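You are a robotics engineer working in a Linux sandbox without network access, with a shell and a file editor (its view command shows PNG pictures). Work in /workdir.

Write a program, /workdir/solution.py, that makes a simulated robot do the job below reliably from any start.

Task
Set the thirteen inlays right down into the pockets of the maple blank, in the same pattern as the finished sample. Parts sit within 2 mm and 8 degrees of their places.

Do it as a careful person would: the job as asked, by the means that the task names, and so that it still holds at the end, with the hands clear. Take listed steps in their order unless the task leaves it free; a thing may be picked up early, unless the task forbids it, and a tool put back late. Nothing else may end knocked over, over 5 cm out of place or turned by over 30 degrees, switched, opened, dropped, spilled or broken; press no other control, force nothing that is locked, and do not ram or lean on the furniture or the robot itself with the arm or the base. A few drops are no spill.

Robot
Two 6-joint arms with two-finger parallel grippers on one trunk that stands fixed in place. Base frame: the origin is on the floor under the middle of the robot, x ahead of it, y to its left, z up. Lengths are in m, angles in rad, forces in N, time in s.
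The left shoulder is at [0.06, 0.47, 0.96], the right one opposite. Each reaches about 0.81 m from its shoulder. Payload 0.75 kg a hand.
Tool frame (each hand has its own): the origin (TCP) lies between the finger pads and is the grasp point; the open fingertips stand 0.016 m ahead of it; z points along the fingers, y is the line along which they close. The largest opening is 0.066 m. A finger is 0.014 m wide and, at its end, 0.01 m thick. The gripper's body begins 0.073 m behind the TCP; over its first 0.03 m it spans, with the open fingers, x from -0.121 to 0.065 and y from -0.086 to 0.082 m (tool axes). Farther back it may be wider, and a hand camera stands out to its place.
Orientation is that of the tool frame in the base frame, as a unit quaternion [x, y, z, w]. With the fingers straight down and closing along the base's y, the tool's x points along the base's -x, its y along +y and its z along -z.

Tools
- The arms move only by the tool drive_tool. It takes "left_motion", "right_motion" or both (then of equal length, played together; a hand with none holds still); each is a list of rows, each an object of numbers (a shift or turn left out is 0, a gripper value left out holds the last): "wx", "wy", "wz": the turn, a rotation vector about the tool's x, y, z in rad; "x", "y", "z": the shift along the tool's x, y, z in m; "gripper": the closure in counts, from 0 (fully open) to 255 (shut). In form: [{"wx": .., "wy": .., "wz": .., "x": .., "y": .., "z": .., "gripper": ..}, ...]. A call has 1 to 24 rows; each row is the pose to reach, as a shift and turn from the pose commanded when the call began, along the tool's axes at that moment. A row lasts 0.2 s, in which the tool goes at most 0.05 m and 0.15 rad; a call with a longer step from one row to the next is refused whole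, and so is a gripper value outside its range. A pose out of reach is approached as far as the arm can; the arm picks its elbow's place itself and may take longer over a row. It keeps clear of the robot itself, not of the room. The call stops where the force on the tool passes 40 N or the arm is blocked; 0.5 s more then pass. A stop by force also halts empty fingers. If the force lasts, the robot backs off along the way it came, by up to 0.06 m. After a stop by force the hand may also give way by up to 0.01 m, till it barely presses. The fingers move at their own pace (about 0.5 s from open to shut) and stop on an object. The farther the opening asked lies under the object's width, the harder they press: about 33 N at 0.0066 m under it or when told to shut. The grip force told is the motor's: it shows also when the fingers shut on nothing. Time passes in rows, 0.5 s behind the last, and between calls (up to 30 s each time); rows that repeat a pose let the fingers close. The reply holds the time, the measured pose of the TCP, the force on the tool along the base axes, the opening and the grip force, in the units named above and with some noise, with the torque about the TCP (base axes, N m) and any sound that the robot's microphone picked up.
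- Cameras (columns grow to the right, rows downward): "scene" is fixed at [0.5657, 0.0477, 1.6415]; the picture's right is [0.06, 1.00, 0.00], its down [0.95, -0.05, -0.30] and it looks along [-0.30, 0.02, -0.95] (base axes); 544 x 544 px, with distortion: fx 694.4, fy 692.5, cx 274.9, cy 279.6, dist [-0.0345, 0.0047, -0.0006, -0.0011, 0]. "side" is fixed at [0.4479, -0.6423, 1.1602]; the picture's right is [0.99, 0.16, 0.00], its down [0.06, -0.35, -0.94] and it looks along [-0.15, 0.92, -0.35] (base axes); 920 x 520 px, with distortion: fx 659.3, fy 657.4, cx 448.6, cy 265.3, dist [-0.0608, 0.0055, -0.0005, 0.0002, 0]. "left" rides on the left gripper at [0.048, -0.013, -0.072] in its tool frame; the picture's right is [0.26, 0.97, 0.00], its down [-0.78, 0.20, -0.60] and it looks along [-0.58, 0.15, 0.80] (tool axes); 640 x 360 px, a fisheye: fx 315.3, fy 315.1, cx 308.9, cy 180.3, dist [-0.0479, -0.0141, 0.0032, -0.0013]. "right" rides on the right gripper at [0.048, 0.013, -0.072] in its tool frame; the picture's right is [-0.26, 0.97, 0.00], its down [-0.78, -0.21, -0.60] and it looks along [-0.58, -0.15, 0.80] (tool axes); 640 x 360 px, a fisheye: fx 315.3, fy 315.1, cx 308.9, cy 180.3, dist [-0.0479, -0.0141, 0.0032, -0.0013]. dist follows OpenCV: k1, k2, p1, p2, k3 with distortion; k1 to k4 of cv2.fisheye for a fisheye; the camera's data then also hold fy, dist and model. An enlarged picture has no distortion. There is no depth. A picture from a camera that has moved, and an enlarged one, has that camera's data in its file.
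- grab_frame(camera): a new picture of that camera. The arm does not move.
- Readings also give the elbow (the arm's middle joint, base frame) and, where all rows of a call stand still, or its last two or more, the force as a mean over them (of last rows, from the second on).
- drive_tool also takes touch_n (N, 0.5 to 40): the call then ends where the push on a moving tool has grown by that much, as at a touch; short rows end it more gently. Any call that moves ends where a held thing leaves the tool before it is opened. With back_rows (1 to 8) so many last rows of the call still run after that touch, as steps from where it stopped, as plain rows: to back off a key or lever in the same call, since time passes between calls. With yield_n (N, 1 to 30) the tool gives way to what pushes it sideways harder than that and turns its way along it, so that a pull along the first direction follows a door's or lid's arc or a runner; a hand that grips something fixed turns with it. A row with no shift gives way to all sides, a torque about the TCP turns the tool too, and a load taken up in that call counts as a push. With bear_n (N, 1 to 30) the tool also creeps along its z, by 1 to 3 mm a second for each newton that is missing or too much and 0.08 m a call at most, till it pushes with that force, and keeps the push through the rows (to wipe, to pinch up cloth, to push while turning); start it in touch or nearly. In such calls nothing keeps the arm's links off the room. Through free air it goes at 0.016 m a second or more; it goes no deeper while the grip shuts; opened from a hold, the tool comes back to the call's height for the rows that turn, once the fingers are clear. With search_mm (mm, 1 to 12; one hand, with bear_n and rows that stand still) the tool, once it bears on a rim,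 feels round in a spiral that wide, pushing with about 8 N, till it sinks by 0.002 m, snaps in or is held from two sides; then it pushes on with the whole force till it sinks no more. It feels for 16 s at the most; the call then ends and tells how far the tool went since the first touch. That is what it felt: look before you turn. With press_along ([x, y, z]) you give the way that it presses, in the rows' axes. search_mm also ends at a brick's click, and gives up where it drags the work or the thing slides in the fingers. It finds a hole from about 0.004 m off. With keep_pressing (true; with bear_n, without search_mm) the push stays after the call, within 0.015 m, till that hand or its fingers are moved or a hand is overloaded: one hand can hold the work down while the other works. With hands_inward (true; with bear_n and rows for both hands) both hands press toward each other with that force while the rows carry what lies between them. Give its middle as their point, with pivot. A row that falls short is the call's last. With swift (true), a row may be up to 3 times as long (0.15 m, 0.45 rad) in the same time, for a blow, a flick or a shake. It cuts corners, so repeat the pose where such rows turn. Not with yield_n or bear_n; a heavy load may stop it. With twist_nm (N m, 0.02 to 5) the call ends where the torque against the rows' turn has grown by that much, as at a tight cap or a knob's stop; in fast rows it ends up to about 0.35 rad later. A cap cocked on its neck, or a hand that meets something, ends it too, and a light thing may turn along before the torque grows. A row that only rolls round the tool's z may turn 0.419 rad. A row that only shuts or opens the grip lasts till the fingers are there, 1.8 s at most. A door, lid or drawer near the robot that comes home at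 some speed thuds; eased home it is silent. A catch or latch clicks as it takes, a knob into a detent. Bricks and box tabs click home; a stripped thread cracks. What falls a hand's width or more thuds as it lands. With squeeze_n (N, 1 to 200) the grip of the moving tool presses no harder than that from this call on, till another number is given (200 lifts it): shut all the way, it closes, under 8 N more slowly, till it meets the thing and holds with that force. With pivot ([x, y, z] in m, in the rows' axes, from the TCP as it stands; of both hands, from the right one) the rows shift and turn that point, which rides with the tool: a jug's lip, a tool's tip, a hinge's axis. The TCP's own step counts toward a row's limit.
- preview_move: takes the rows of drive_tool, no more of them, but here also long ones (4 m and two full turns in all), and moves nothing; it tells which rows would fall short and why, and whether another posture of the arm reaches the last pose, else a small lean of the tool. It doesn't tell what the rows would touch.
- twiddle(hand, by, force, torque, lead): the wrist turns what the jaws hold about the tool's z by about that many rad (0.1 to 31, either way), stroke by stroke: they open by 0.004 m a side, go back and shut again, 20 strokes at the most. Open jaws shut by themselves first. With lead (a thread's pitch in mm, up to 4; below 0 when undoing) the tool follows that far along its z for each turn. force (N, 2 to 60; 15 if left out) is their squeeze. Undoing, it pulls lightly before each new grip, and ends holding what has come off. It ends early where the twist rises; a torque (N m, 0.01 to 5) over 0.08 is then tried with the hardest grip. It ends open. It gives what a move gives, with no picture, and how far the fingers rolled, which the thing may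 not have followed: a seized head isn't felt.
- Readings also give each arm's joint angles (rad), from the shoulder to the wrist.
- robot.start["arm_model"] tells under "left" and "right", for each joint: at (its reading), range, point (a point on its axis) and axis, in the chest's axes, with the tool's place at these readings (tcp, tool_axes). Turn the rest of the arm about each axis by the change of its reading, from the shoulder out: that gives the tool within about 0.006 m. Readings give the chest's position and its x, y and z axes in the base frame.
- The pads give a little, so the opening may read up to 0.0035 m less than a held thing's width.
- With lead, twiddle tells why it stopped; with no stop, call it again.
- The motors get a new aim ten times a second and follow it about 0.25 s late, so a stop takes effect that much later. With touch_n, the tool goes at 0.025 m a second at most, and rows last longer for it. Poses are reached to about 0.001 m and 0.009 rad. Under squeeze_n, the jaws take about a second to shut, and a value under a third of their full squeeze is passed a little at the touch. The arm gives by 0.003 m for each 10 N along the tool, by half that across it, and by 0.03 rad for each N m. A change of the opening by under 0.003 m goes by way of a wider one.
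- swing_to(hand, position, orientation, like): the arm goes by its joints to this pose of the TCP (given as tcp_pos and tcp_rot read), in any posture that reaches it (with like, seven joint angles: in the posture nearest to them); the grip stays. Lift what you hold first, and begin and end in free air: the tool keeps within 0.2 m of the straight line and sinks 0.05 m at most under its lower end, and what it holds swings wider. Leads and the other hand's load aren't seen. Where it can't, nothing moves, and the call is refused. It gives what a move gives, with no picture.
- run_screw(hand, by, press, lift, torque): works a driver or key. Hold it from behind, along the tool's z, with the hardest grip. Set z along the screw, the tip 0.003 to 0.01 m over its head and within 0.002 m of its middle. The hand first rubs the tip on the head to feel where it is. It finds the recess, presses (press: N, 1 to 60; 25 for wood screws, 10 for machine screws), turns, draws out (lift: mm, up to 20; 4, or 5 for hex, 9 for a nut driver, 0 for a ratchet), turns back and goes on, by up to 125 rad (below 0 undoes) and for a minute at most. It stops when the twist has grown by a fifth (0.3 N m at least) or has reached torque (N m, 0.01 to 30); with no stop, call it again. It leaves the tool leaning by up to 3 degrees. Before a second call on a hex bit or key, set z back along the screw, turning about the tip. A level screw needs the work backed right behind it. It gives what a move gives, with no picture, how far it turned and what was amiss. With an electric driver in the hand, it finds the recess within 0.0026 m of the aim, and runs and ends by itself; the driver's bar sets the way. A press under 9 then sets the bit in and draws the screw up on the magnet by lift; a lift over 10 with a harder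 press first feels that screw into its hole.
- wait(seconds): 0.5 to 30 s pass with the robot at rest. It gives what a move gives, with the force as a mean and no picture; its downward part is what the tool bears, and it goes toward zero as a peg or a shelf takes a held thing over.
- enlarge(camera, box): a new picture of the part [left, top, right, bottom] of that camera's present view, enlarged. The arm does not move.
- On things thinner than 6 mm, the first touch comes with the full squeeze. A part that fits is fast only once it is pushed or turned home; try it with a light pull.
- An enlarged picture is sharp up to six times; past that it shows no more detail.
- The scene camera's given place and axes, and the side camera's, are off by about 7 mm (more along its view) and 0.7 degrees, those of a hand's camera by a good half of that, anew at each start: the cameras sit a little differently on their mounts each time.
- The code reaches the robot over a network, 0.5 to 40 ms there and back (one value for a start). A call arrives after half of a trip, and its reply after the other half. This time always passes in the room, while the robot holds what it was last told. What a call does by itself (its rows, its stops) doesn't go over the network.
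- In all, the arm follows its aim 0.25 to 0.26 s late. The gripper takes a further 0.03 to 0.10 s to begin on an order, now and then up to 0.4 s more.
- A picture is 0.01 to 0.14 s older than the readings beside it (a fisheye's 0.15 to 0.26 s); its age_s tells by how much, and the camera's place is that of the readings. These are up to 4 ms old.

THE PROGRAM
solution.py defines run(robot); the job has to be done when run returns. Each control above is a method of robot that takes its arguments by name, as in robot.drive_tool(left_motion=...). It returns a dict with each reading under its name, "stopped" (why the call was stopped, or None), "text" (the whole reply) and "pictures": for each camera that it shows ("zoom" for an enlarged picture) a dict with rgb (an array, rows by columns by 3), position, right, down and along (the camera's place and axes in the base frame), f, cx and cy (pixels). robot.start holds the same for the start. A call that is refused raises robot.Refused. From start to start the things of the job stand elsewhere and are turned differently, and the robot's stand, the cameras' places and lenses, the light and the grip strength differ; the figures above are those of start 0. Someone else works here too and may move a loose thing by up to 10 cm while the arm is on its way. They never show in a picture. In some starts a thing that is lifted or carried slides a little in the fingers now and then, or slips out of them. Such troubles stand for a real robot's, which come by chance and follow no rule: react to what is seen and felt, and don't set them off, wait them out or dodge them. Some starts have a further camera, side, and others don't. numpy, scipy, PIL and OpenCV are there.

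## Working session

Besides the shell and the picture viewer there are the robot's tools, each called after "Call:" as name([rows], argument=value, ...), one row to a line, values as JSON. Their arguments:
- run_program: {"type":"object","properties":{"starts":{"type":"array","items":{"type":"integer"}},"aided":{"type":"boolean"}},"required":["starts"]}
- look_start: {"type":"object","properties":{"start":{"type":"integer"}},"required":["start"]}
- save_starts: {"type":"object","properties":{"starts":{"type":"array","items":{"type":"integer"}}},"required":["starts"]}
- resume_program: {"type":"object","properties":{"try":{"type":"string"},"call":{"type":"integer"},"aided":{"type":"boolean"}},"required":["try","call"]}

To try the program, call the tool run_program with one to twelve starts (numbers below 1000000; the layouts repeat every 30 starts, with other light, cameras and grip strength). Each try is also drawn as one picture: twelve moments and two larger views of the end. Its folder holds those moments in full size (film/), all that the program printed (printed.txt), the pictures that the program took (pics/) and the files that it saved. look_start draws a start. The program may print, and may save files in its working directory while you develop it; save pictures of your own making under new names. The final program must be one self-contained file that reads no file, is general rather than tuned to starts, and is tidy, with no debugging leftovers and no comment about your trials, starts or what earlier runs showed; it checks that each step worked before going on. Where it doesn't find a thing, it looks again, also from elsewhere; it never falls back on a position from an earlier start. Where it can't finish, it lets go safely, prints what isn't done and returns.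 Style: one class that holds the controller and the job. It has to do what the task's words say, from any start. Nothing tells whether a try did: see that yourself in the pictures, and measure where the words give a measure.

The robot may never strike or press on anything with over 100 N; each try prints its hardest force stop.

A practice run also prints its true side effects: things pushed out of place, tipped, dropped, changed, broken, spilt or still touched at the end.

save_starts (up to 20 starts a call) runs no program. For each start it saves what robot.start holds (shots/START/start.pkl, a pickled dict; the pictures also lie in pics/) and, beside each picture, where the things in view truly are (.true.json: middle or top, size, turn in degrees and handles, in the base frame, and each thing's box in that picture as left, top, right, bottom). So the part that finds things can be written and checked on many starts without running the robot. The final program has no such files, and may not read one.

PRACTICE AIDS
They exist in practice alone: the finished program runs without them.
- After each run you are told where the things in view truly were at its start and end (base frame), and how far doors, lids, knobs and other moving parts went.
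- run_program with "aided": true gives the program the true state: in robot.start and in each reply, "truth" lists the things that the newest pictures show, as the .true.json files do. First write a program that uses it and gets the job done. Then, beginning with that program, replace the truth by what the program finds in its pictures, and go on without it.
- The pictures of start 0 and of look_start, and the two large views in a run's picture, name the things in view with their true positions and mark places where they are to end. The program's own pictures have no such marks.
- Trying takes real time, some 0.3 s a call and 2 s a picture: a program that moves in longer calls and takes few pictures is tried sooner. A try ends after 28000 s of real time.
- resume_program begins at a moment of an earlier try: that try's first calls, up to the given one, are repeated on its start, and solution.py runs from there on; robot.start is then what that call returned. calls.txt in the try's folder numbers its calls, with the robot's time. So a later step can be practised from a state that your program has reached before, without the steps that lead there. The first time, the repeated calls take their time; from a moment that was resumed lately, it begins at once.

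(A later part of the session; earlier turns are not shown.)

Call:
run_program(starts=[122,123,124,126,127,128,130,134,135,140,144,147])

```text
start 122: the program ran to its end; ended at 1358 s after 752 calls; force stops 0; side effects: none; picture: runs/020_start122/film.png
truly, at the start (base frame, m): red arrow inlay middle [0.499, 0.054, 0.751], turned -6.0 degrees; black dot inlay middle [0.428, 0.037, 0.753], turned 86.0 degrees; teal bar inlay middle [0.473, -0.093, 0.753], turned 3.0 degrees; purple diamond inlay middle [0.428, -0.119, 0.753], turned 100.0 degrees; black bar inlay middle [0.367, 0.131, 0.746], turned 153.0 degrees; red dot inlay middle [0.502, 0.087, 0.746], turned -2.0 degrees; teal lozenge inlay middle [0.405, -0.021, 0.752], turned -53.0 degrees; red dot inlay middle [0.503, -0.164, 0.746], turned -26.0 degrees; black bar inlay middle [0.377, -0.095, 0.746], turned -162.0 degrees; purple diamond inlay middle [0.363, 0.085, 0.746], turned 60.0 degrees; teal bar inlay middle [0.473, -0.041, 0.753], turned -10.0 degrees; black dot inlay middle [0.428, -0.067, 0.753], turned 87.0 degrees; red arrow inlay middle [0.473, 0.152, 0.753], turned -30.0 degrees; felt-topped inlay board middle [0.451, -0.015, 0.743], turned -90.0 degrees; pocketed maple blank middle [0.553, -0.015, 0.764], turned -90.0 degrees; green cue tip middle [0.412, 0.269, 0.761], turned -90.0 degrees
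truly, at the end (base frame, m): red arrow inlay middle [0.552, -0.155, 0.789], turned -90.0 degrees; black dot inlay middle [0.553, 0.098, 0.789], turned 178.0 degrees; teal bar inlay middle [0.552, -0.112, 0.789], turned -90.0 degrees; purple diamond inlay middle [0.552, -0.087, 0.789], turned 90.0 degrees; black bar inlay middle [0.552, 0.031, 0.789], turned 90.0 degrees; red dot inlay middle [0.553, 0.013, 0.789], turned -90.0 degrees; teal lozenge inlay middle [0.552, -0.016, 0.789], turned 90.0 degrees; red dot inlay middle [0.552, -0.045, 0.789], turned 60.0 degrees; black bar inlay middle [0.552, -0.062, 0.789], turned 90.0 degrees; purple diamond inlay middle [0.553, 0.056, 0.789], turned 90.0 degrees; teal bar inlay middle [0.553, 0.081, 0.789], turned -90.0 degrees; black dot inlay middle [0.552, -0.129, 0.789], turned 74.0 degrees; red arrow inlay middle [0.553, 0.124, 0.789], turned 90.0 degrees; black cue tip middle [0.412, 0.377, 0.761], turned -90.0 degrees; brown cue tip middle [0.412, 0.431, 0.761], turned -90.0 degrees; blue cue tip middle [0.412, 0.323, 0.761], turned -90.0 degrees
M649 the fingers did not close on the black dot as they should
All thirteen inlays are set.

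start 123: the program ran to its end; ended at 1361 s after 772 calls; force stops 0; side effects: none; picture: runs/020_start123/film.png
truly, at the start (base frame, m): red arrow inlay middle [0.533, 0.115, 0.753], turned -102.0 degrees; black dot inlay middle [0.448, 0.035, 0.746], turned 171.0 degrees; teal bar inlay middle [0.531, -0.041, 0.753], turned 2.0 degrees; purple diamond inlay middle [0.485, -0.066, 0.753], turned 99.0 degrees; black bar inlay middle [0.489, 0.194, 0.753], turned -7.0 degrees; red dot inlay middle [0.517, 0.076, 0.753], turned -131.0 degrees; teal lozenge inlay middle [0.487, 0.038, 0.753], turned -83.0 degrees; red dot inlay middle [0.509, -0.112, 0.753], turned 122.0 degrees; black bar inlay middle [0.437, -0.067, 0.746], turned -70.0 degrees; purple diamond inlay middle [0.488, 0.142, 0.753], turned 95.0 degrees; teal bar inlay middle [0.531, 0.011, 0.753], turned -11.0 degrees; black dot inlay middle [0.476, -0.019, 0.753], turned -50.0 degrees; red arrow inlay middle [0.549, 0.166, 0.753], turned -112.0 degrees; green cue tip middle [0.462, 0.319, 0.761], turned -90.0 degrees; white ferrule middle [0.51, 0.319, 0.759], turned -90.0 degrees; blue cue tip middle [0.462, 0.373, 0.761], turned -90.0 degrees
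truly, at the end (base frame, m): red arrow inlay middle [0.611, -0.1, 0.789], turned -89.0 degrees; black dot inlay middle [0.605, 0.153, 0.789], turned 110.0 degrees; teal bar inlay middle [0.61, -0.057, 0.789], turned -89.0 degrees; purple diamond inlay middle [0.609, -0.032, 0.789], turned 92.0 degrees; black bar inlay middle [0.607, 0.086, 0.789], turned -89.0 degrees; red dot inlay middle [0.517, 0.076, 0.753], turned -131.0 degrees; teal lozenge inlay middle [0.487, 0.038, 0.753], turned -83.0 degrees; red dot inlay middle [0.507, -0.004, 0.753], turned 43.0 degrees; black bar inlay middle [0.608, -0.007, 0.789], turned -89.0 degrees; purple diamond inlay middle [0.606, 0.111, 0.789], turned 91.0 degrees; teal bar inlay middle [0.606, 0.136, 0.789], turned -89.0 degrees; black dot inlay middle [0.61, -0.074, 0.789], turned -70.0 degrees; red arrow inlay middle [0.605, 0.179, 0.789], turned 91.0 degrees; blue cue tip middle [0.462, 0.373, 0.761], turned -90.0 degrees; black cue tip middle [0.462, 0.427, 0.761], turned -90.0 degrees; green cue tip middle [0.462, 0.319, 0.761], turned -90.0 degrees
M565 the black bar does not go into its pocket
Not set: red dot (pocket 6 from the right), teal lozenge (pocket 7 from the right), red dot (pocket 8 from the right)

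start 124: the program ran to its end; ended at 1384 s after 700 calls; force stops 0; side effects: none; picture: runs/020_start124/film.png
truly, at the start (base frame, m): red arrow inlay middle [0.434, 0.118, 0.753], turned -48.0 degrees; black dot inlay middle [0.388, 0.097, 0.753], turned 104.0 degrees; teal bar inlay middle [0.423, -0.043, 0.753], turned 3.0 degrees; purple diamond inlay middle [0.378, -0.069, 0.753], turned 100.0 degrees; black bar inlay middle [0.385, 0.206, 0.753], turned -79.0 degrees; red dot inlay middle [0.554, 0.03, 0.746], turned 145.0 degrees; teal lozenge inlay middle [0.35, 0.034, 0.75], turned -38.0 degrees; red dot inlay middle [0.427, -0.117, 0.753], turned 11.0 degrees; black bar inlay middle [0.331, -0.071, 0.746], turned 105.0 degrees; purple diamond inlay middle [0.378, 0.139, 0.753], turned 96.0 degrees; teal bar inlay middle [0.423, 0.009, 0.753], turned -10.0 degrees; black dot inlay middle [0.365, -0.028, 0.753], turned 70.0 degrees; red arrow inlay middle [0.46, 0.203, 0.747], turned 87.0 degrees; green cue tip middle [0.362, 0.319, 0.761], turned -90.0 degrees; orange tip clamp middle [0.46, 0.319, 0.773], turned -90.0 degrees; white ferrule middle [0.41, 0.319, 0.759], turned -90.0 degrees
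truly, at the end (base frame, m): red arrow inlay middle [0.503, -0.105, 0.789], turned -90.0 degrees; black dot inlay middle [0.503, 0.148, 0.789], turned 71.0 degrees; teal bar inlay middle [0.503, -0.062, 0.789], turned -89.0 degrees; purple diamond inlay middle [0.503, -0.037, 0.789], turned 90.0 degrees; black bar inlay middle [0.503, 0.081, 0.789], turned -90.0 degrees; red dot inlay middle [0.503, 0.064, 0.789], turned 64.0 degrees; teal lozenge inlay middle [0.503, 0.034, 0.789], turned 90.0 degrees; red dot inlay middle [0.503, 0.005, 0.789], turned 160.0 degrees; black bar inlay middle [0.503, -0.012, 0.789], turned -90.0 degrees; purple diamond inlay middle [0.503, 0.106, 0.789], turned 89.0 degrees; teal bar inlay middle [0.503, 0.131, 0.789], turned 90.0 degrees; black dot inlay middle [0.503, -0.079, 0.789], turned -4.0 degrees; red arrow inlay middle [0.458, 0.262, 0.747], turned 103.0 degrees; blue cue tip middle [0.362, 0.373, 0.761], turned -90.0 degrees; black cue tip middle [0.362, 0.427, 0.761], turned -90.0 degrees; green cue tip middle [0.362, 0.319, 0.761], turned -90.0 degrees
M377 the red arrow is not where it was seen
M497 the red arrow is not where it was seen
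Not set: red arrow (pocket 13 from the right)

start 126: the program ran to its end; ended at 1355 s after 700 calls; force stops 0; side effects: none; picture: runs/020_start126/film.png
truly, at the start (base frame, m): red arrow inlay middle [0.432, 0.117, 0.753], turned -99.0 degrees; black dot inlay middle [0.372, 0.094, 0.753], turned 168.0 degrees; teal bar inlay middle [0.437, -0.039, 0.753], turned 5.0 degrees; purple diamond inlay middle [0.366, -0.06, 0.748], turned 85.0 degrees; black bar inlay middle [0.338, 0.22, 0.746], turned -157.0 degrees; red dot inlay middle [0.434, 0.065, 0.753], turned 93.0 degrees; teal lozenge inlay middle [0.332, 0.043, 0.746], turned 45.0 degrees; red dot inlay middle [0.439, -0.091, 0.753], turned 84.0 degrees; black bar inlay middle [0.351, -0.161, 0.746], turned 23.0 degrees; purple diamond inlay middle [0.386, 0.142, 0.753], turned 98.0 degrees; teal bar inlay middle [0.435, 0.013, 0.753], turned -8.0 degrees; black dot inlay middle [0.391, -0.014, 0.753], turned 89.0 degrees; red arrow inlay middle [0.43, 0.169, 0.753], turned -84.0 degrees; green cue tip middle [0.362, 0.319, 0.761], turned -90.0 degrees; orange tip clamp middle [0.46, 0.319, 0.773], turned -90.0 degrees; white ferrule middle [0.41, 0.319, 0.759], turned -90.0 degrees
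truly, at the end (base frame, m): red arrow inlay middle [0.503, -0.105, 0.789], turned -90.0 degrees; black dot inlay middle [0.503, 0.148, 0.789], turned -166.0 degrees; teal bar inlay middle [0.503, -0.062, 0.789], turned -90.0 degrees; purple diamond inlay middle [0.503, -0.037, 0.789], turned -90.0 degrees; black bar inlay middle [0.503, 0.081, 0.789], turned 90.0 degrees; red dot inlay middle [0.503, 0.064, 0.789], turned 141.0 degrees; teal lozenge inlay middle [0.503, 0.035, 0.789], turned 90.0 degrees; red dot inlay middle [0.503, 0.006, 0.789], turned -159.0 degrees; black bar inlay middle [0.503, -0.012, 0.789], turned -90.0 degrees; purple diamond inlay middle [0.503, 0.106, 0.789], turned 90.0 degrees; teal bar inlay middle [0.503, 0.131, 0.789], turned 89.0 degrees; black dot inlay middle [0.503, -0.079, 0.789], turned -154.0 degrees; red arrow inlay middle [0.503, 0.174, 0.789], turned 90.0 degrees; blue cue tip middle [0.362, 0.373, 0.761], turned -90.0 degrees; black cue tip middle [0.362, 0.427, 0.761], turned -90.0 degrees; green cue tip middle [0.362, 0.319, 0.761], turned -90.0 degrees
All thirteen inlays are set.

start 127: the program ran to its end; ended at 1434 s after 775 calls; force stops 0; side effects: none; picture: runs/020_start127/film.png
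truly, at the start (base frame, m): red arrow inlay middle [0.523, 0.063, 0.753], turned -101.0 degrees; black dot inlay middle [0.492, 0.046, 0.753], turned 133.0 degrees; teal bar inlay middle [0.527, -0.112, 0.753], turned -134.0 degrees; purple diamond inlay middle [0.478, -0.119, 0.753], turned 100.0 degrees; black bar inlay middle [0.425, 0.175, 0.746], turned -95.0 degrees; red dot inlay middle [0.523, 0.011, 0.753], turned 91.0 degrees; teal lozenge inlay middle [0.421, -0.008, 0.746], turned -57.0 degrees; red dot inlay middle [0.523, -0.145, 0.753], turned 82.0 degrees; black bar inlay middle [0.437, -0.214, 0.746], turned -160.0 degrees; purple diamond inlay middle [0.418, 0.069, 0.746], turned -48.0 degrees; teal bar inlay middle [0.523, -0.041, 0.753], turned -10.0 degrees; black dot inlay middle [0.445, -0.069, 0.746], turned -86.0 degrees; red arrow inlay middle [0.523, 0.115, 0.753], turned -86.0 degrees; felt-topped inlay board middle [0.501, -0.015, 0.743], turned -90.0 degrees; green cue tip middle [0.462, 0.269, 0.761], turned -90.0 degrees; blue cue tip middle [0.462, 0.323, 0.761], turned -90.0 degrees
truly, at the end (base frame, m): red arrow inlay middle [0.602, -0.153, 0.789], turned -89.0 degrees; black dot inlay middle [0.599, 0.1, 0.789], turned 153.0 degrees; teal bar inlay middle [0.601, -0.11, 0.789], turned -89.0 degrees; purple diamond inlay middle [0.601, -0.085, 0.789], turned 91.0 degrees; black bar inlay middle [0.599, 0.033, 0.789], turned -89.0 degrees; red dot inlay middle [0.523, 0.011, 0.753], turned 91.0 degrees; teal lozenge inlay middle [0.493, -0.01, 0.753], turned -90.0 degrees; red dot inlay middle [0.601, -0.043, 0.789], turned 55.0 degrees; black bar inlay middle [0.601, -0.06, 0.789], turned 90.0 degrees; purple diamond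 inlay middle [0.599, 0.057, 0.789], turned -89.0 degrees; teal bar inlay middle [0.599, 0.082, 0.789], turned 91.0 degrees; black dot inlay middle [0.602, -0.127, 0.789], turned 52.0 degrees; red arrow inlay middle [0.598, 0.126, 0.789], turned 91.0 degrees; black cue tip middle [0.462, 0.377, 0.761], turned -90.0 degrees; brown cue tip middle [0.462, 0.431, 0.761], turned -90.0 degrees; blue cue tip middle [0.462, 0.323, 0.761], turned -90.0 degrees
M392 the fingers did not close on the teal lozenge as they should
Not set: teal lozenge (pocket 7 from the right), red dot (pocket 8 from the right)

start 128: the program ran to its end; ended at 1420 s after 751 calls; force stops 0; side effects: none; picture: runs/020_start128/film.png
truly, at the start (base frame, m): red arrow inlay middle [0.545, 0.031, 0.753], turned 10.0 degrees; black dot inlay middle [0.491, -0.04, 0.753], turned 87.0 degrees; teal bar inlay middle [0.539, -0.169, 0.753], turned 4.0 degrees; purple diamond inlay middle [0.489, -0.18, 0.753], turned 23.0 degrees; black bar inlay middle [0.416, 0.034, 0.746], turned 38.0 degrees; red dot inlay middle [0.536, -0.065, 0.753], turned 92.0 degrees; teal lozenge inlay middle [0.431, -0.032, 0.746], turned -82.0 degrees; red dot inlay middle [0.54, -0.221, 0.753], turned 83.0 degrees; black bar inlay middle [0.438, -0.241, 0.746], turned -76.0 degrees; purple diamond inlay middle [0.476, 0.13, 0.746], turned 100.0 degrees; teal bar inlay middle [0.538, -0.117, 0.753], turned -9.0 degrees; black dot inlay middle [0.493, -0.144, 0.753], turned 88.0 degrees; red arrow inlay middle [0.529, 0.105, 0.747], turned 139.0 degrees; green cue tip middle [0.462, 0.219, 0.761], turned -90.0 degrees; blue cue tip middle [0.462, 0.273, 0.761], turned -90.0 degrees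; white ferrule middle [0.51, 0.219, 0.759], turned -90.0 degrees
truly, at the end (base frame, m): red arrow inlay middle [0.602, -0.205, 0.789], turned -90.0 degrees; black dot inlay middle [0.491, -0.038, 0.753], turned 87.0 degrees; teal bar inlay middle [0.602, -0.162, 0.789], turned -91.0 degrees; purple diamond inlay middle [0.602, -0.137, 0.789], turned 90.0 degrees; black bar inlay middle [0.603, -0.019, 0.789], turned -90.0 degrees; red dot inlay middle [0.52, -0.007, 0.753], turned 150.0 degrees; teal lozenge inlay middle [0.602, -0.065, 0.789], turned -90.0 degrees; red dot inlay middle [0.602, -0.094, 0.789], turned 168.0 degrees; black bar inlay middle [0.602, -0.111, 0.789], turned 90.0 degrees; purple diamond inlay middle [0.476, 0.13, 0.746], turned 100.0 degrees; teal bar inlay middle [0.475, 0.004, 0.751], turned -174.0 degrees; black dot inlay middle [0.602, -0.179, 0.789], turned -148.0 degrees; red arrow inlay middle [0.529, 0.105, 0.747], turned 139.0 degrees; brown cue tip middle [0.462, 0.381, 0.761], turned -90.0 degrees; black cue tip middle [0.462, 0.327, 0.761], turned -90.0 degrees; blue cue tip middle [0.462, 0.273, 0.761], turned -90.0 degrees
M117 the teal bar is not where it was seen
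M418 the left arm stopped: stopped in row 3 (left hand): the held thing left the tool; the commanded pose is now the measured one
M592 the blank is not where it was
M594 the left arm stopped: stopped in row 8 (left hand): the held thing left the tool; the commanded pose is now the measured one
M711 the red dot does not sit in its pocket
M741 the red dot sits badly in the fingers
Not set: red dot (pocket 8 from the right), purple diamond (pocket 10 from the right), teal bar (pocket 11 from the right), black dot (pocket 12 from the right), red arrow (pocket 13 from the right)

start 130: the program ran to its end; ended at 1351 s after 728 calls; force stops 0; side effects: none; picture: runs/020_start130/film.png
truly, at the start (base frame, m): red arrow inlay middle [0.508, 0.102, 0.753], turned -101.0 degrees; black dot inlay middle [0.457, 0.09, 0.753], turned -103.0 degrees; teal bar inlay middle [0.507, -0.054, 0.753], turned 3.0 degrees; purple diamond inlay middle [0.462, -0.079, 0.753], turned 100.0 degrees; black bar inlay middle [0.49, 0.223, 0.746], turned -77.0 degrees; red dot inlay middle [0.508, 0.05, 0.753], turned 91.0 degrees; teal lozenge inlay middle [0.436, 0.028, 0.751], turned -54.0 degrees; red dot inlay middle [0.518, -0.126, 0.753], turned 85.0 degrees; black bar inlay middle [0.434, -0.133, 0.75], turned 91.0 degrees; purple diamond inlay middle [0.464, 0.129, 0.753], turned 96.0 degrees; teal bar inlay middle [0.508, -0.002, 0.753], turned -10.0 degrees; black dot inlay middle [0.462, -0.027, 0.753], turned 87.0 degrees; red arrow inlay middle [0.509, 0.154, 0.753], turned -86.0 degrees; felt-topped inlay board middle [0.486, 0.025, 0.743], turned -90.0 degrees; green cue tip middle [0.462, 0.319, 0.761], turned -90.0 degrees; blue cue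 tip middle [0.462, 0.373, 0.761], turned -90.0 degrees
truly, at the end (base frame, m): red arrow inlay middle [0.599, -0.105, 0.789], turned -91.0 degrees; black dot inlay middle [0.602, 0.148, 0.789], turned -167.0 degrees; teal bar inlay middle [0.599, -0.062, 0.789], turned -91.0 degrees; purple diamond inlay middle [0.6, -0.037, 0.789], turned 89.0 degrees; black bar inlay middle [0.601, 0.081, 0.789], turned -90.0 degrees; red dot inlay middle [0.601, 0.063, 0.789], turned 15.0 degrees; teal lozenge inlay middle [0.6, 0.034, 0.789], turned -91.0 degrees; red dot inlay middle [0.6, 0.005, 0.789], turned 41.0 degrees; black bar inlay middle [0.6, -0.012, 0.789], turned -91.0 degrees; purple diamond inlay middle [0.601, 0.106, 0.789], turned 89.0 degrees; teal bar inlay middle [0.602, 0.131, 0.789], turned -91.0 degrees; black dot inlay middle [0.599, -0.079, 0.789], turned 176.0 degrees; red arrow inlay middle [0.602, 0.174, 0.789], turned 89.0 degrees; black cue tip middle [0.462, 0.427, 0.761], turned -90.0 degrees; blue cue tip middle [0.462, 0.373, 0.761], turned -90.0 degrees; brown cue tip middle [0.462, 0.481, 0.761], turned -90.0 degrees
All thirteen inlays are set.

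start 134: the program ran to its end; ended at 1461 s after 787 calls; force stops 0; side effects: none; picture: runs/020_start134/film.png
truly, at the start (base frame, m): red arrow inlay middle [0.524, 0.126, 0.753], turned -100.0 degrees; black dot inlay middle [0.479, 0.1, 0.753], turned 87.0 degrees; teal bar inlay middle [0.559, -0.049, 0.744], turned 172.0 degrees; purple diamond inlay middle [0.481, -0.056, 0.753], turned 101.0 degrees; black bar inlay middle [0.43, 0.22, 0.746], turned 27.0 degrees; red dot inlay middle [0.524, 0.074, 0.753], turned 92.0 degrees; teal lozenge inlay middle [0.423, 0.114, 0.746], turned -155.0 degrees; red dot inlay middle [0.485, -0.163, 0.746], turned 77.0 degrees; black bar inlay middle [0.422, -0.155, 0.746], turned -36.0 degrees; purple diamond inlay middle [0.442, 0.168, 0.748], turned -100.0 degrees; teal bar inlay middle [0.525, 0.022, 0.753], turned -9.0 degrees; black dot inlay middle [0.48, -0.004, 0.753], turned 88.0 degrees; red arrow inlay middle [0.499, 0.215, 0.753], turned -42.0 degrees; green cue tip middle [0.462, 0.319, 0.761], turned -90.0 degrees; white ferrule middle [0.51, 0.319, 0.759], turned -90.0 degrees; blue cue tip middle [0.462, 0.373, 0.761], turned -90.0 degrees
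truly, at the end (base frame, m): 
M60 the teal bar cannot be reached
M434 the fingers did not close on the teal bar as they should
M539 the teal bar is not where it was seen
M558 the red dot is not where it was seen
M717 the purple diamond is not where it was seen
Not set: teal bar (pocket 3 from the right), purple diamond (pocket 4 from the right), red dot (pocket 8 from the right)

start 135: the program ran to its end; ended at 1546 s after 779 calls; force stops 0; side effects: none; picture: runs/020_start135/film.png
truly, at the start (base frame, m): red arrow inlay middle [0.405, 0.124, 0.753], turned -100.0 degrees; black dot inlay middle [0.334, 0.111, 0.746], turned -90.0 degrees; teal bar inlay middle [0.439, -0.055, 0.744], turned -19.0 degrees; purple diamond inlay middle [0.331, -0.054, 0.748], turned -80.0 degrees; black bar inlay middle [0.329, 0.197, 0.75], turned 97.0 degrees; red dot inlay middle [0.405, 0.072, 0.753], turned 92.0 degrees; teal lozenge inlay middle [0.352, 0.064, 0.753], turned -11.0 degrees; red dot inlay middle [0.451, -0.087, 0.746], turned -93.0 degrees; black bar inlay middle [0.36, -0.119, 0.753], turned 56.0 degrees; purple diamond inlay middle [0.327, 0.158, 0.748], turned -96.0 degrees; teal bar inlay middle [0.406, 0.02, 0.753], turned -9.0 degrees; black dot inlay middle [0.361, -0.007, 0.753], turned 88.0 degrees; red arrow inlay middle [0.404, 0.176, 0.753], turned -85.0 degrees; felt-topped inlay board middle [0.384, 0.046, 0.743], turned -89.0 degrees; pocketed maple blank middle [0.503, 0.035, 0.764], turned -90.0 degrees; orange tip clamp middle [0.46, 0.373, 0.773], turned -90.0 degrees
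truly, at the end (base frame, m): red arrow inlay middle [0.503, -0.105, 0.789], turned -89.0 degrees; black dot inlay middle [0.503, 0.148, 0.789], turned -172.0 degrees; teal bar inlay middle [0.503, -0.061, 0.789], turned -90.0 degrees; purple diamond inlay middle [0.503, -0.036, 0.789], turned -90.0 degrees; black bar inlay middle [0.503, 0.081, 0.789], turned -91.0 degrees; red dot inlay middle [0.503, 0.064, 0.789], turned 133.0 degrees; teal lozenge inlay middle [0.503, 0.035, 0.789], turned 90.0 degrees; red dot inlay middle [0.503, 0.006, 0.789], turned 45.0 degrees; black bar inlay middle [0.503, -0.012, 0.789], turned -90.0 degrees; purple diamond inlay middle [0.395, 0.053, 0.753], turned -90.0 degrees; teal bar inlay middle [0.503, 0.131, 0.789], turned 90.0 degrees; black dot inlay middle [0.503, -0.078, 0.789], turned 43.0 degrees; red arrow inlay middle [0.503, 0.174, 0.789], turned 90.0 degrees; blue cue tip middle [0.362, 0.373, 0.761], turned -90.0 degrees; black cue tip middle [0.362, 0.427, 0.761], turned -90.0 degrees; green cue tip middle [0.362, 0.319, 0.761], turned -90.0 degrees
M255 the black bar is not under the hand
Not set: purple diamond (pocket 10 from the right)

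start 140: the program ran to its end; ended at 1497 s after 772 calls; force stops 0; side effects: none; picture: runs/020_start140/film.png
truly, at the start (base frame, m): red arrow inlay middle [0.433, 0.081, 0.753], turned 59.0 degrees; black dot inlay middle [0.378, 0.037, 0.753], turned 86.0 degrees; teal bar inlay middle [0.423, -0.093, 0.753], turned 3.0 degrees; purple diamond inlay middle [0.347, -0.104, 0.748], turned -99.0 degrees; black bar inlay middle [0.378, 0.141, 0.753], turned -6.0 degrees; red dot inlay middle [0.456, 0.041, 0.746], turned 89.0 degrees; teal lozenge inlay middle [0.323, -0.005, 0.746], turned -130.0 degrees; red dot inlay middle [0.4, -0.176, 0.753], turned -46.0 degrees; black bar inlay middle [0.363, -0.149, 0.753], turned -114.0 degrees; purple diamond inlay middle [0.321, 0.045, 0.746], turned 163.0 degrees; teal bar inlay middle [0.423, -0.041, 0.753], turned -10.0 degrees; black dot inlay middle [0.378, -0.067, 0.753], turned 87.0 degrees; red arrow inlay middle [0.376, 0.189, 0.746], turned 46.0 degrees; green cue tip middle [0.362, 0.269, 0.761], turned -90.0 degrees; white ferrule middle [0.41, 0.269, 0.759], turned -90.0 degrees; orange tip clamp middle [0.46, 0.269, 0.773], turned -90.0 degrees
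truly, at the end (base frame, m): red arrow inlay middle [0.502, -0.154, 0.789], turned -90.0 degrees; black dot inlay middle [0.502, 0.099, 0.789], turned 46.0 degrees; teal bar inlay middle [0.502, -0.111, 0.789], turned -90.0 degrees; purple diamond inlay middle [0.502, -0.085, 0.789], turned -90.0 degrees; black bar inlay middle [0.502, 0.032, 0.789], turned 90.0 degrees; red dot inlay middle [0.502, 0.015, 0.789], turned -162.0 degrees; teal lozenge inlay middle [0.502, -0.014, 0.789], turned -90.0 degrees; red dot inlay middle [0.502, -0.044, 0.789], turned 50.0 degrees; black bar inlay middle [0.502, -0.061, 0.789], turned 90.0 degrees; purple diamond inlay middle [0.502, 0.057, 0.789], turned -90.0 degrees; teal bar inlay middle [0.502, 0.082, 0.789], turned 89.0 degrees; black dot inlay middle [0.502, -0.128, 0.789], turned -121.0 degrees; red arrow inlay middle [0.376, 0.189, 0.746], turned 46.0 degrees; black cue tip middle [0.362, 0.377, 0.761], turned -90.0 degrees; brown cue tip middle [0.362, 0.431, 0.761], turned -90.0 degrees; blue cue tip middle [0.362, 0.323, 0.761], turned -90.0 degrees
M232 the black bar is not where it was seen
Not set: red arrow (pocket 13 from the right)

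start 144: the program ran to its end; ended at 1439 s after 773 calls; force stops 0; side effects: none; picture: runs/020_start144/film.png
truly, at the start (base frame, m): red arrow inlay middle [0.553, 0.016, 0.747], turned -73.0 degrees; black dot inlay middle [0.472, -0.002, 0.753], turned 86.0 degrees; teal bar inlay middle [0.516, -0.133, 0.753], turned 3.0 degrees; purple diamond inlay middle [0.459, -0.168, 0.753], turned 55.0 degrees; black bar inlay middle [0.424, 0.077, 0.746], turned -104.0 degrees; red dot inlay middle [0.503, -0.008, 0.753], turned 89.0 degrees; teal lozenge inlay middle [0.472, -0.054, 0.753], turned -82.0 degrees; red dot inlay middle [0.53, -0.169, 0.753], turned 160.0 degrees; black bar inlay middle [0.409, -0.247, 0.746], turned 0.0 degrees; purple diamond inlay middle [0.439, 0.037, 0.748], turned 99.0 degrees; teal bar inlay middle [0.517, -0.081, 0.753], turned -10.0 degrees; black dot inlay middle [0.471, -0.106, 0.753], turned 87.0 degrees; red arrow inlay middle [0.491, 0.098, 0.753], turned -162.0 degrees; green cue tip middle [0.462, 0.219, 0.761], turned -90.0 degrees; white ferrule middle [0.51, 0.219, 0.759], turned -90.0 degrees; blue cue tip middle [0.462, 0.273, 0.761], turned -90.0 degrees
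truly, at the end (base frame, m): red arrow inlay middle [0.559, 0.051, 0.746], turned 41.0 degrees; black dot inlay middle [0.601, 0.049, 0.789], turned 43.0 degrees; teal bar inlay middle [0.602, -0.161, 0.789], turned -89.0 degrees; purple diamond inlay middle [0.602, -0.136, 0.789], turned 90.0 degrees; black bar inlay middle [0.601, -0.018, 0.789], turned 90.0 degrees; red dot inlay middle [0.601, -0.035, 0.789], turned 72.0 degrees; teal lozenge inlay middle [0.601, -0.064, 0.789], turned -90.0 degrees; red dot inlay middle [0.601, -0.094, 0.789], turned -99.0 degrees; black bar inlay middle [0.602, -0.111, 0.789], turned -89.0 degrees; purple diamond inlay middle [0.439, 0.037, 0.748], turned 99.0 degrees; teal bar inlay middle [0.601, 0.032, 0.789], turned 90.0 degrees; black dot inlay middle [0.471, -0.106, 0.753], turned 87.0 degrees; red arrow inlay middle [0.6, 0.075, 0.789], turned 90.0 degrees; brown cue tip middle [0.462, 0.381, 0.761], turned -90.0 degrees; black cue tip middle [0.462, 0.327, 0.761], turned -90.0 degrees; blue cue tip middle [0.462, 0.273, 0.761], turned -90.0 degrees
M75 the fingers did not close on the red arrow as they should
M647 the black bar does not go into its pocket
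Not set: red arrow (pocket 1 from the right), black dot (pocket 2 from the right), purple diamond (pocket 10 from the right)

start 147: the program ran to its end; ended at 1489 s after 774 calls; force stops 0; side effects: none; picture: runs/020_start147/film.png
truly, at the start (base frame, m): red arrow inlay middle [0.483, -0.035, 0.753], turned -100.0 degrees; black dot inlay middle [0.438, -0.061, 0.753], turned 87.0 degrees; teal bar inlay middle [0.48, -0.224, 0.753], turned -36.0 degrees; purple diamond inlay middle [0.38, -0.245, 0.746], turned 152.0 degrees; black bar inlay middle [0.392, 0.034, 0.746], turned 31.0 degrees; red dot inlay middle [0.484, -0.087, 0.753], turned 92.0 degrees; teal lozenge inlay middle [0.381, -0.091, 0.746], turned 30.0 degrees; red dot inlay middle [0.493, -0.271, 0.753], turned -92.0 degrees; black bar inlay middle [0.464, -0.32, 0.746], turned -69.0 degrees; purple diamond inlay middle [0.389, -0.024, 0.746], turned 133.0 degrees; teal bar inlay middle [0.485, -0.157, 0.753], turned -140.0 degrees; black dot inlay middle [0.411, -0.182, 0.746], turned -89.0 degrees; red arrow inlay middle [0.477, 0.083, 0.747], turned 179.0 degrees; green cue tip middle [0.412, 0.169, 0.761], turned -90.0 degrees; white ferrule middle [0.46, 0.169, 0.759], turned -90.0 degrees; blue cue tip middle [0.412, 0.223, 0.761], turned -90.0 degrees
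truly, at the end (base frame, m): red arrow inlay middle [0.552, -0.256, 0.789], turned -90.0 degrees; black dot inlay middle [0.552, -0.23, 0.789], turned 44.0 degrees; teal bar inlay middle [0.552, -0.212, 0.789], turned -90.0 degrees; purple diamond inlay middle [0.552, -0.187, 0.789], turned 90.0 degrees; black bar inlay middle [0.552, -0.07, 0.789], turned -90.0 degrees; red dot inlay middle [0.552, -0.087, 0.789], turned -146.0 degrees; teal lozenge inlay middle [0.552, -0.116, 0.789], turned 90.0 degrees; red dot inlay middle [0.552, -0.145, 0.789], turned 131.0 degrees; black bar inlay middle [0.552, -0.162, 0.789], turned -90.0 degrees; purple diamond inlay middle [0.551, -0.045, 0.789], turned 90.0 degrees; teal bar inlay middle [0.552, -0.02, 0.789], turned -90.0 degrees; black dot inlay middle [0.469, 0.002, 0.753], turned 6.0 degrees; red arrow inlay middle [0.552, 0.024, 0.789], turned 90.0 degrees; brown cue tip middle [0.412, 0.331, 0.761], turned -90.0 degrees; black cue tip middle [0.412, 0.277, 0.761], turned -90.0 degrees; brass thumb nut middle [0.433, 0.495, 0.747], turned -90.0 degrees
M366 the teal lozenge is not under the hand
M379 the black bar is not where it was seen
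Not set: black dot (pocket 12 from the right)
```

```bash
cd /workdir && cat > t29.py <<'E'
import glob,sys,numpy as np
names='call shape pocket side slant width H d0 pull bias over amp a_down a_pull tilt extra wend r t z kz drag slip Fr Ft Fz n1 fast'.split()
rows=[]
for f in sorted(glob.glob(f'runs/{sys.argv[1]}_*/res.txt')):
    for l in open(f):
        d=dict(zip(names,l.split())); d={k:(v if k in('shape','side') else float(v)) for k,v in d.items()}; d['start']=f.split('start')[1].split('/')[0]; rows.append(d)
D={k:np.array([r[k] for r in rows]) for k in rows[0]}
ok=(D['z']<2.5)&(np.hypot(D['r'],D['t'])<1.8); print(len(ok),ok.mean())
def by(k,bins=None,m=None):
    m=np.ones(len(ok),bool) if m is None else m; v=D[k] if bins is None else np.digitize(D[k],bins)
    print('%-7s'%k,bins or '',' | '.join('%s: %.0f%% (%d)'%(u,100*ok[m&(v==u)].mean(),(m&(v==u)).sum()) for u in np.unique(v[m])))
if __name__=='__main__':
    by('H'); h=D['H']>0
    for k in 'd0 pull bias over amp fast shape side start n1'.split(): by(k,m=h)
    by('a_down',[30,60,90],h); by('a_pull',[30,60,90],h); by('slant',[10,20,30,40],h); by('tilt',[6,9,12,15],h); by('extra',[.5,1,2],h); by('wend',[1,7],h)
    by('bias',m=~h); by('shape',m=~h)
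    for s in np.unique(D['shape']): print(s,end=' '); by('H',m=D['shape']==s)
    for k in ('d0','pull','bias','over','amp'):
        for u in np.unique(D[k][h]): m=h&(D[k]==u); print(k,u,'drag %.2f slip %.2f z_ok %.2f'%(D['drag'][m].mean(),D['slip'][m&(D['slip']>=0)].mean(),D['z'][m&ok].mean()))
E
python3 t29.py 020
```

```text
639 0.7355242566510172
H        0.0: 62% (89) | 1.0: 71% (160) | 1.5: 80% (203) | 2.0: 74% (187)
d0       1.2: 79% (260) | 2.2: 72% (290)
pull     1.2: 73% (289) | 2.5: 78% (261)
bias     0.0: 68% (261) | 1.5: 82% (289)
over     1.2: 75% (268) | 3.0: 76% (282)
amp      0.0: 74% (256) | 2.5: 77% (294)
fast     0.0: 73% (255) | 1.0: 78% (295)
shape    arrow: 77% (77) | bar: 68% (200) | diamond: 66% (79) | dot: 87% (157) | lozenge: 84% (37)
side     left: 83% (222) | right: 70% (328)
start    122: 82% (49) | 123: 57% (56) | 124: 88% (42) | 126: 82% (40) | 127: 79% (48) | 128: 52% (46) | 130: 85% (47) | 134: 72% (40) | 135: 95% (44) | 140: 84% (44) | 144: 62% (48) | 147: 72% (46)
n1       1.0: 75% (550)
a_down  [30, 60, 90] 0: 79% (179) | 1: 75% (270) | 2: 68% (88) | 3: 85% (13)
a_pull  [30, 60, 90] 0: 74% (294) | 1: 81% (155) | 2: 80% (59) | 3: 57% (42)
slant   [10, 20, 30, 40] 0: 84% (61) | 1: 81% (130) | 2: 83% (111) | 3: 80% (122) | 4: 55% (126)
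tilt    [6, 9, 12, 15] 0: 64% (25) | 1: 71% (118) | 2: 77% (148) | 3: 87% (97) | 4: 72% (162)
extra   [0.5, 1, 2] 0: 72% (408) | 1: 85% (111) | 2: 84% (31)
wend    [1, 7] 0: 80% (495) | 1: 36% (25) | 2: 40% (30)
bias     0.0: 59% (44) | 0.8: 64% (45)
shape    arrow: 62% (13) | bar: 61% (31) | diamond: 58% (12) | dot: 68% (25) | lozenge: 50% (8)
arrow H        0.0: 62% (13) | 1.0: 78% (18) | 1.5: 81% (31) | 2.0: 71% (28)
bar H        0.0: 61% (31) | 1.0: 67% (58) | 1.5: 71% (62) | 2.0: 68% (80)
diamond H        0.0: 58% (12) | 1.0: 53% (30) | 1.5: 76% (25) | 2.0: 71% (24)
dot H        0.0: 68% (25) | 1.0: 79% (43) | 1.5: 90% (70) | 2.0: 89% (44)
lozenge H        0.0: 50% (8) | 1.0: 100% (11) | 1.5: 73% (15) | 2.0: 82% (11)
d0 1.2 drag 0.47 slip 0.42 z_ok 0.21
d0 2.2 drag 0.47 slip 0.49 z_ok 0.29
pull 1.2 drag 0.46 slip 0.40 z_ok 0.16
pull 2.5 drag 0.48 slip 0.53 z_ok 0.35
bias 0.0 drag 0.47 slip 0.40 z_ok 0.17
bias 1.5 drag 0.47 slip 0.52 z_ok 0.31
over 1.2 drag 0.49 slip 0.45 z_ok 0.29
over 3.0 drag 0.45 slip 0.47 z_ok 0.22
amp 0.0 drag 0.45 slip 0.47 z_ok 0.26
amp 2.5 drag 0.49 slip 0.45 z_ok 0.24
```

```bash
cd /workdir && ls && wc -l src/*.py exp/*.py && cat mk.sh && cat lg.sh
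```

```text
cal1.pkl
dev.py
dry.py
dry2.py
ed.py
exp
kin.py
layouts.pkl
lg.sh
mk.sh
mont.py
pics
runs
shots
solution.py
src
src_old
start0
t1.py
t10.py
t11.py
t12.py
t13.py
t14.py
t15.py
t16.py
t17.py
t18.py
t19.py
t2.py
t20.py
t21.py
t22.py
t23.py
t24.py
t25.py
t26.py
t27.py
t28.py
t29.py
t3.py
t4.py
t5.py
t6.py
t7.py
t8.py
t9.py
v.py
   195 src/a_geom.py
    29 src/b_things.py
   365 src/c_vision.py
   111 src/d_arm.py
   147 src/e_plan.py
   994 src/m_job.py
    71 exp/base.py
   107 exp/devhead.py
    34 exp/e1.py
    19 exp/e2.py
    33 exp/e3.py
    34 exp/e4.py
    40 exp/e5.py
    18 exp/e6.py
    64 exp/e7.py
    47 exp/e8.py
    78 exp/hook.py
    49 exp/ins.py
     2 exp/lim.py
    11 exp/model.py
     1 exp/none.py
    18 exp/tip.py
  2467 total
#!/bin/bash
cd /workdir; (for f in src/*.py; do cat $f; echo; echo; done; [ -n "$1" ] && cat exp/devhead.py "$@") > solution.py
#!/bin/bash
# lg.sh RUN START FROM TO : compact log between calls
awk -v a=${3:-0} -v b=${4:-99999} '$1+0>=a && $1+0<=b' /workdir/runs/$(printf %03d $1)_start$2/log.txt | sed -e 's/ drive_tool stopped in row . (.* hand): it sank.*measured one/ SANK/' -e "s/'the [a-z]* tool went since the first touch: //" -e 's/ q \[.*//' -e 's/  */ /g' | cut -c1-200
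```

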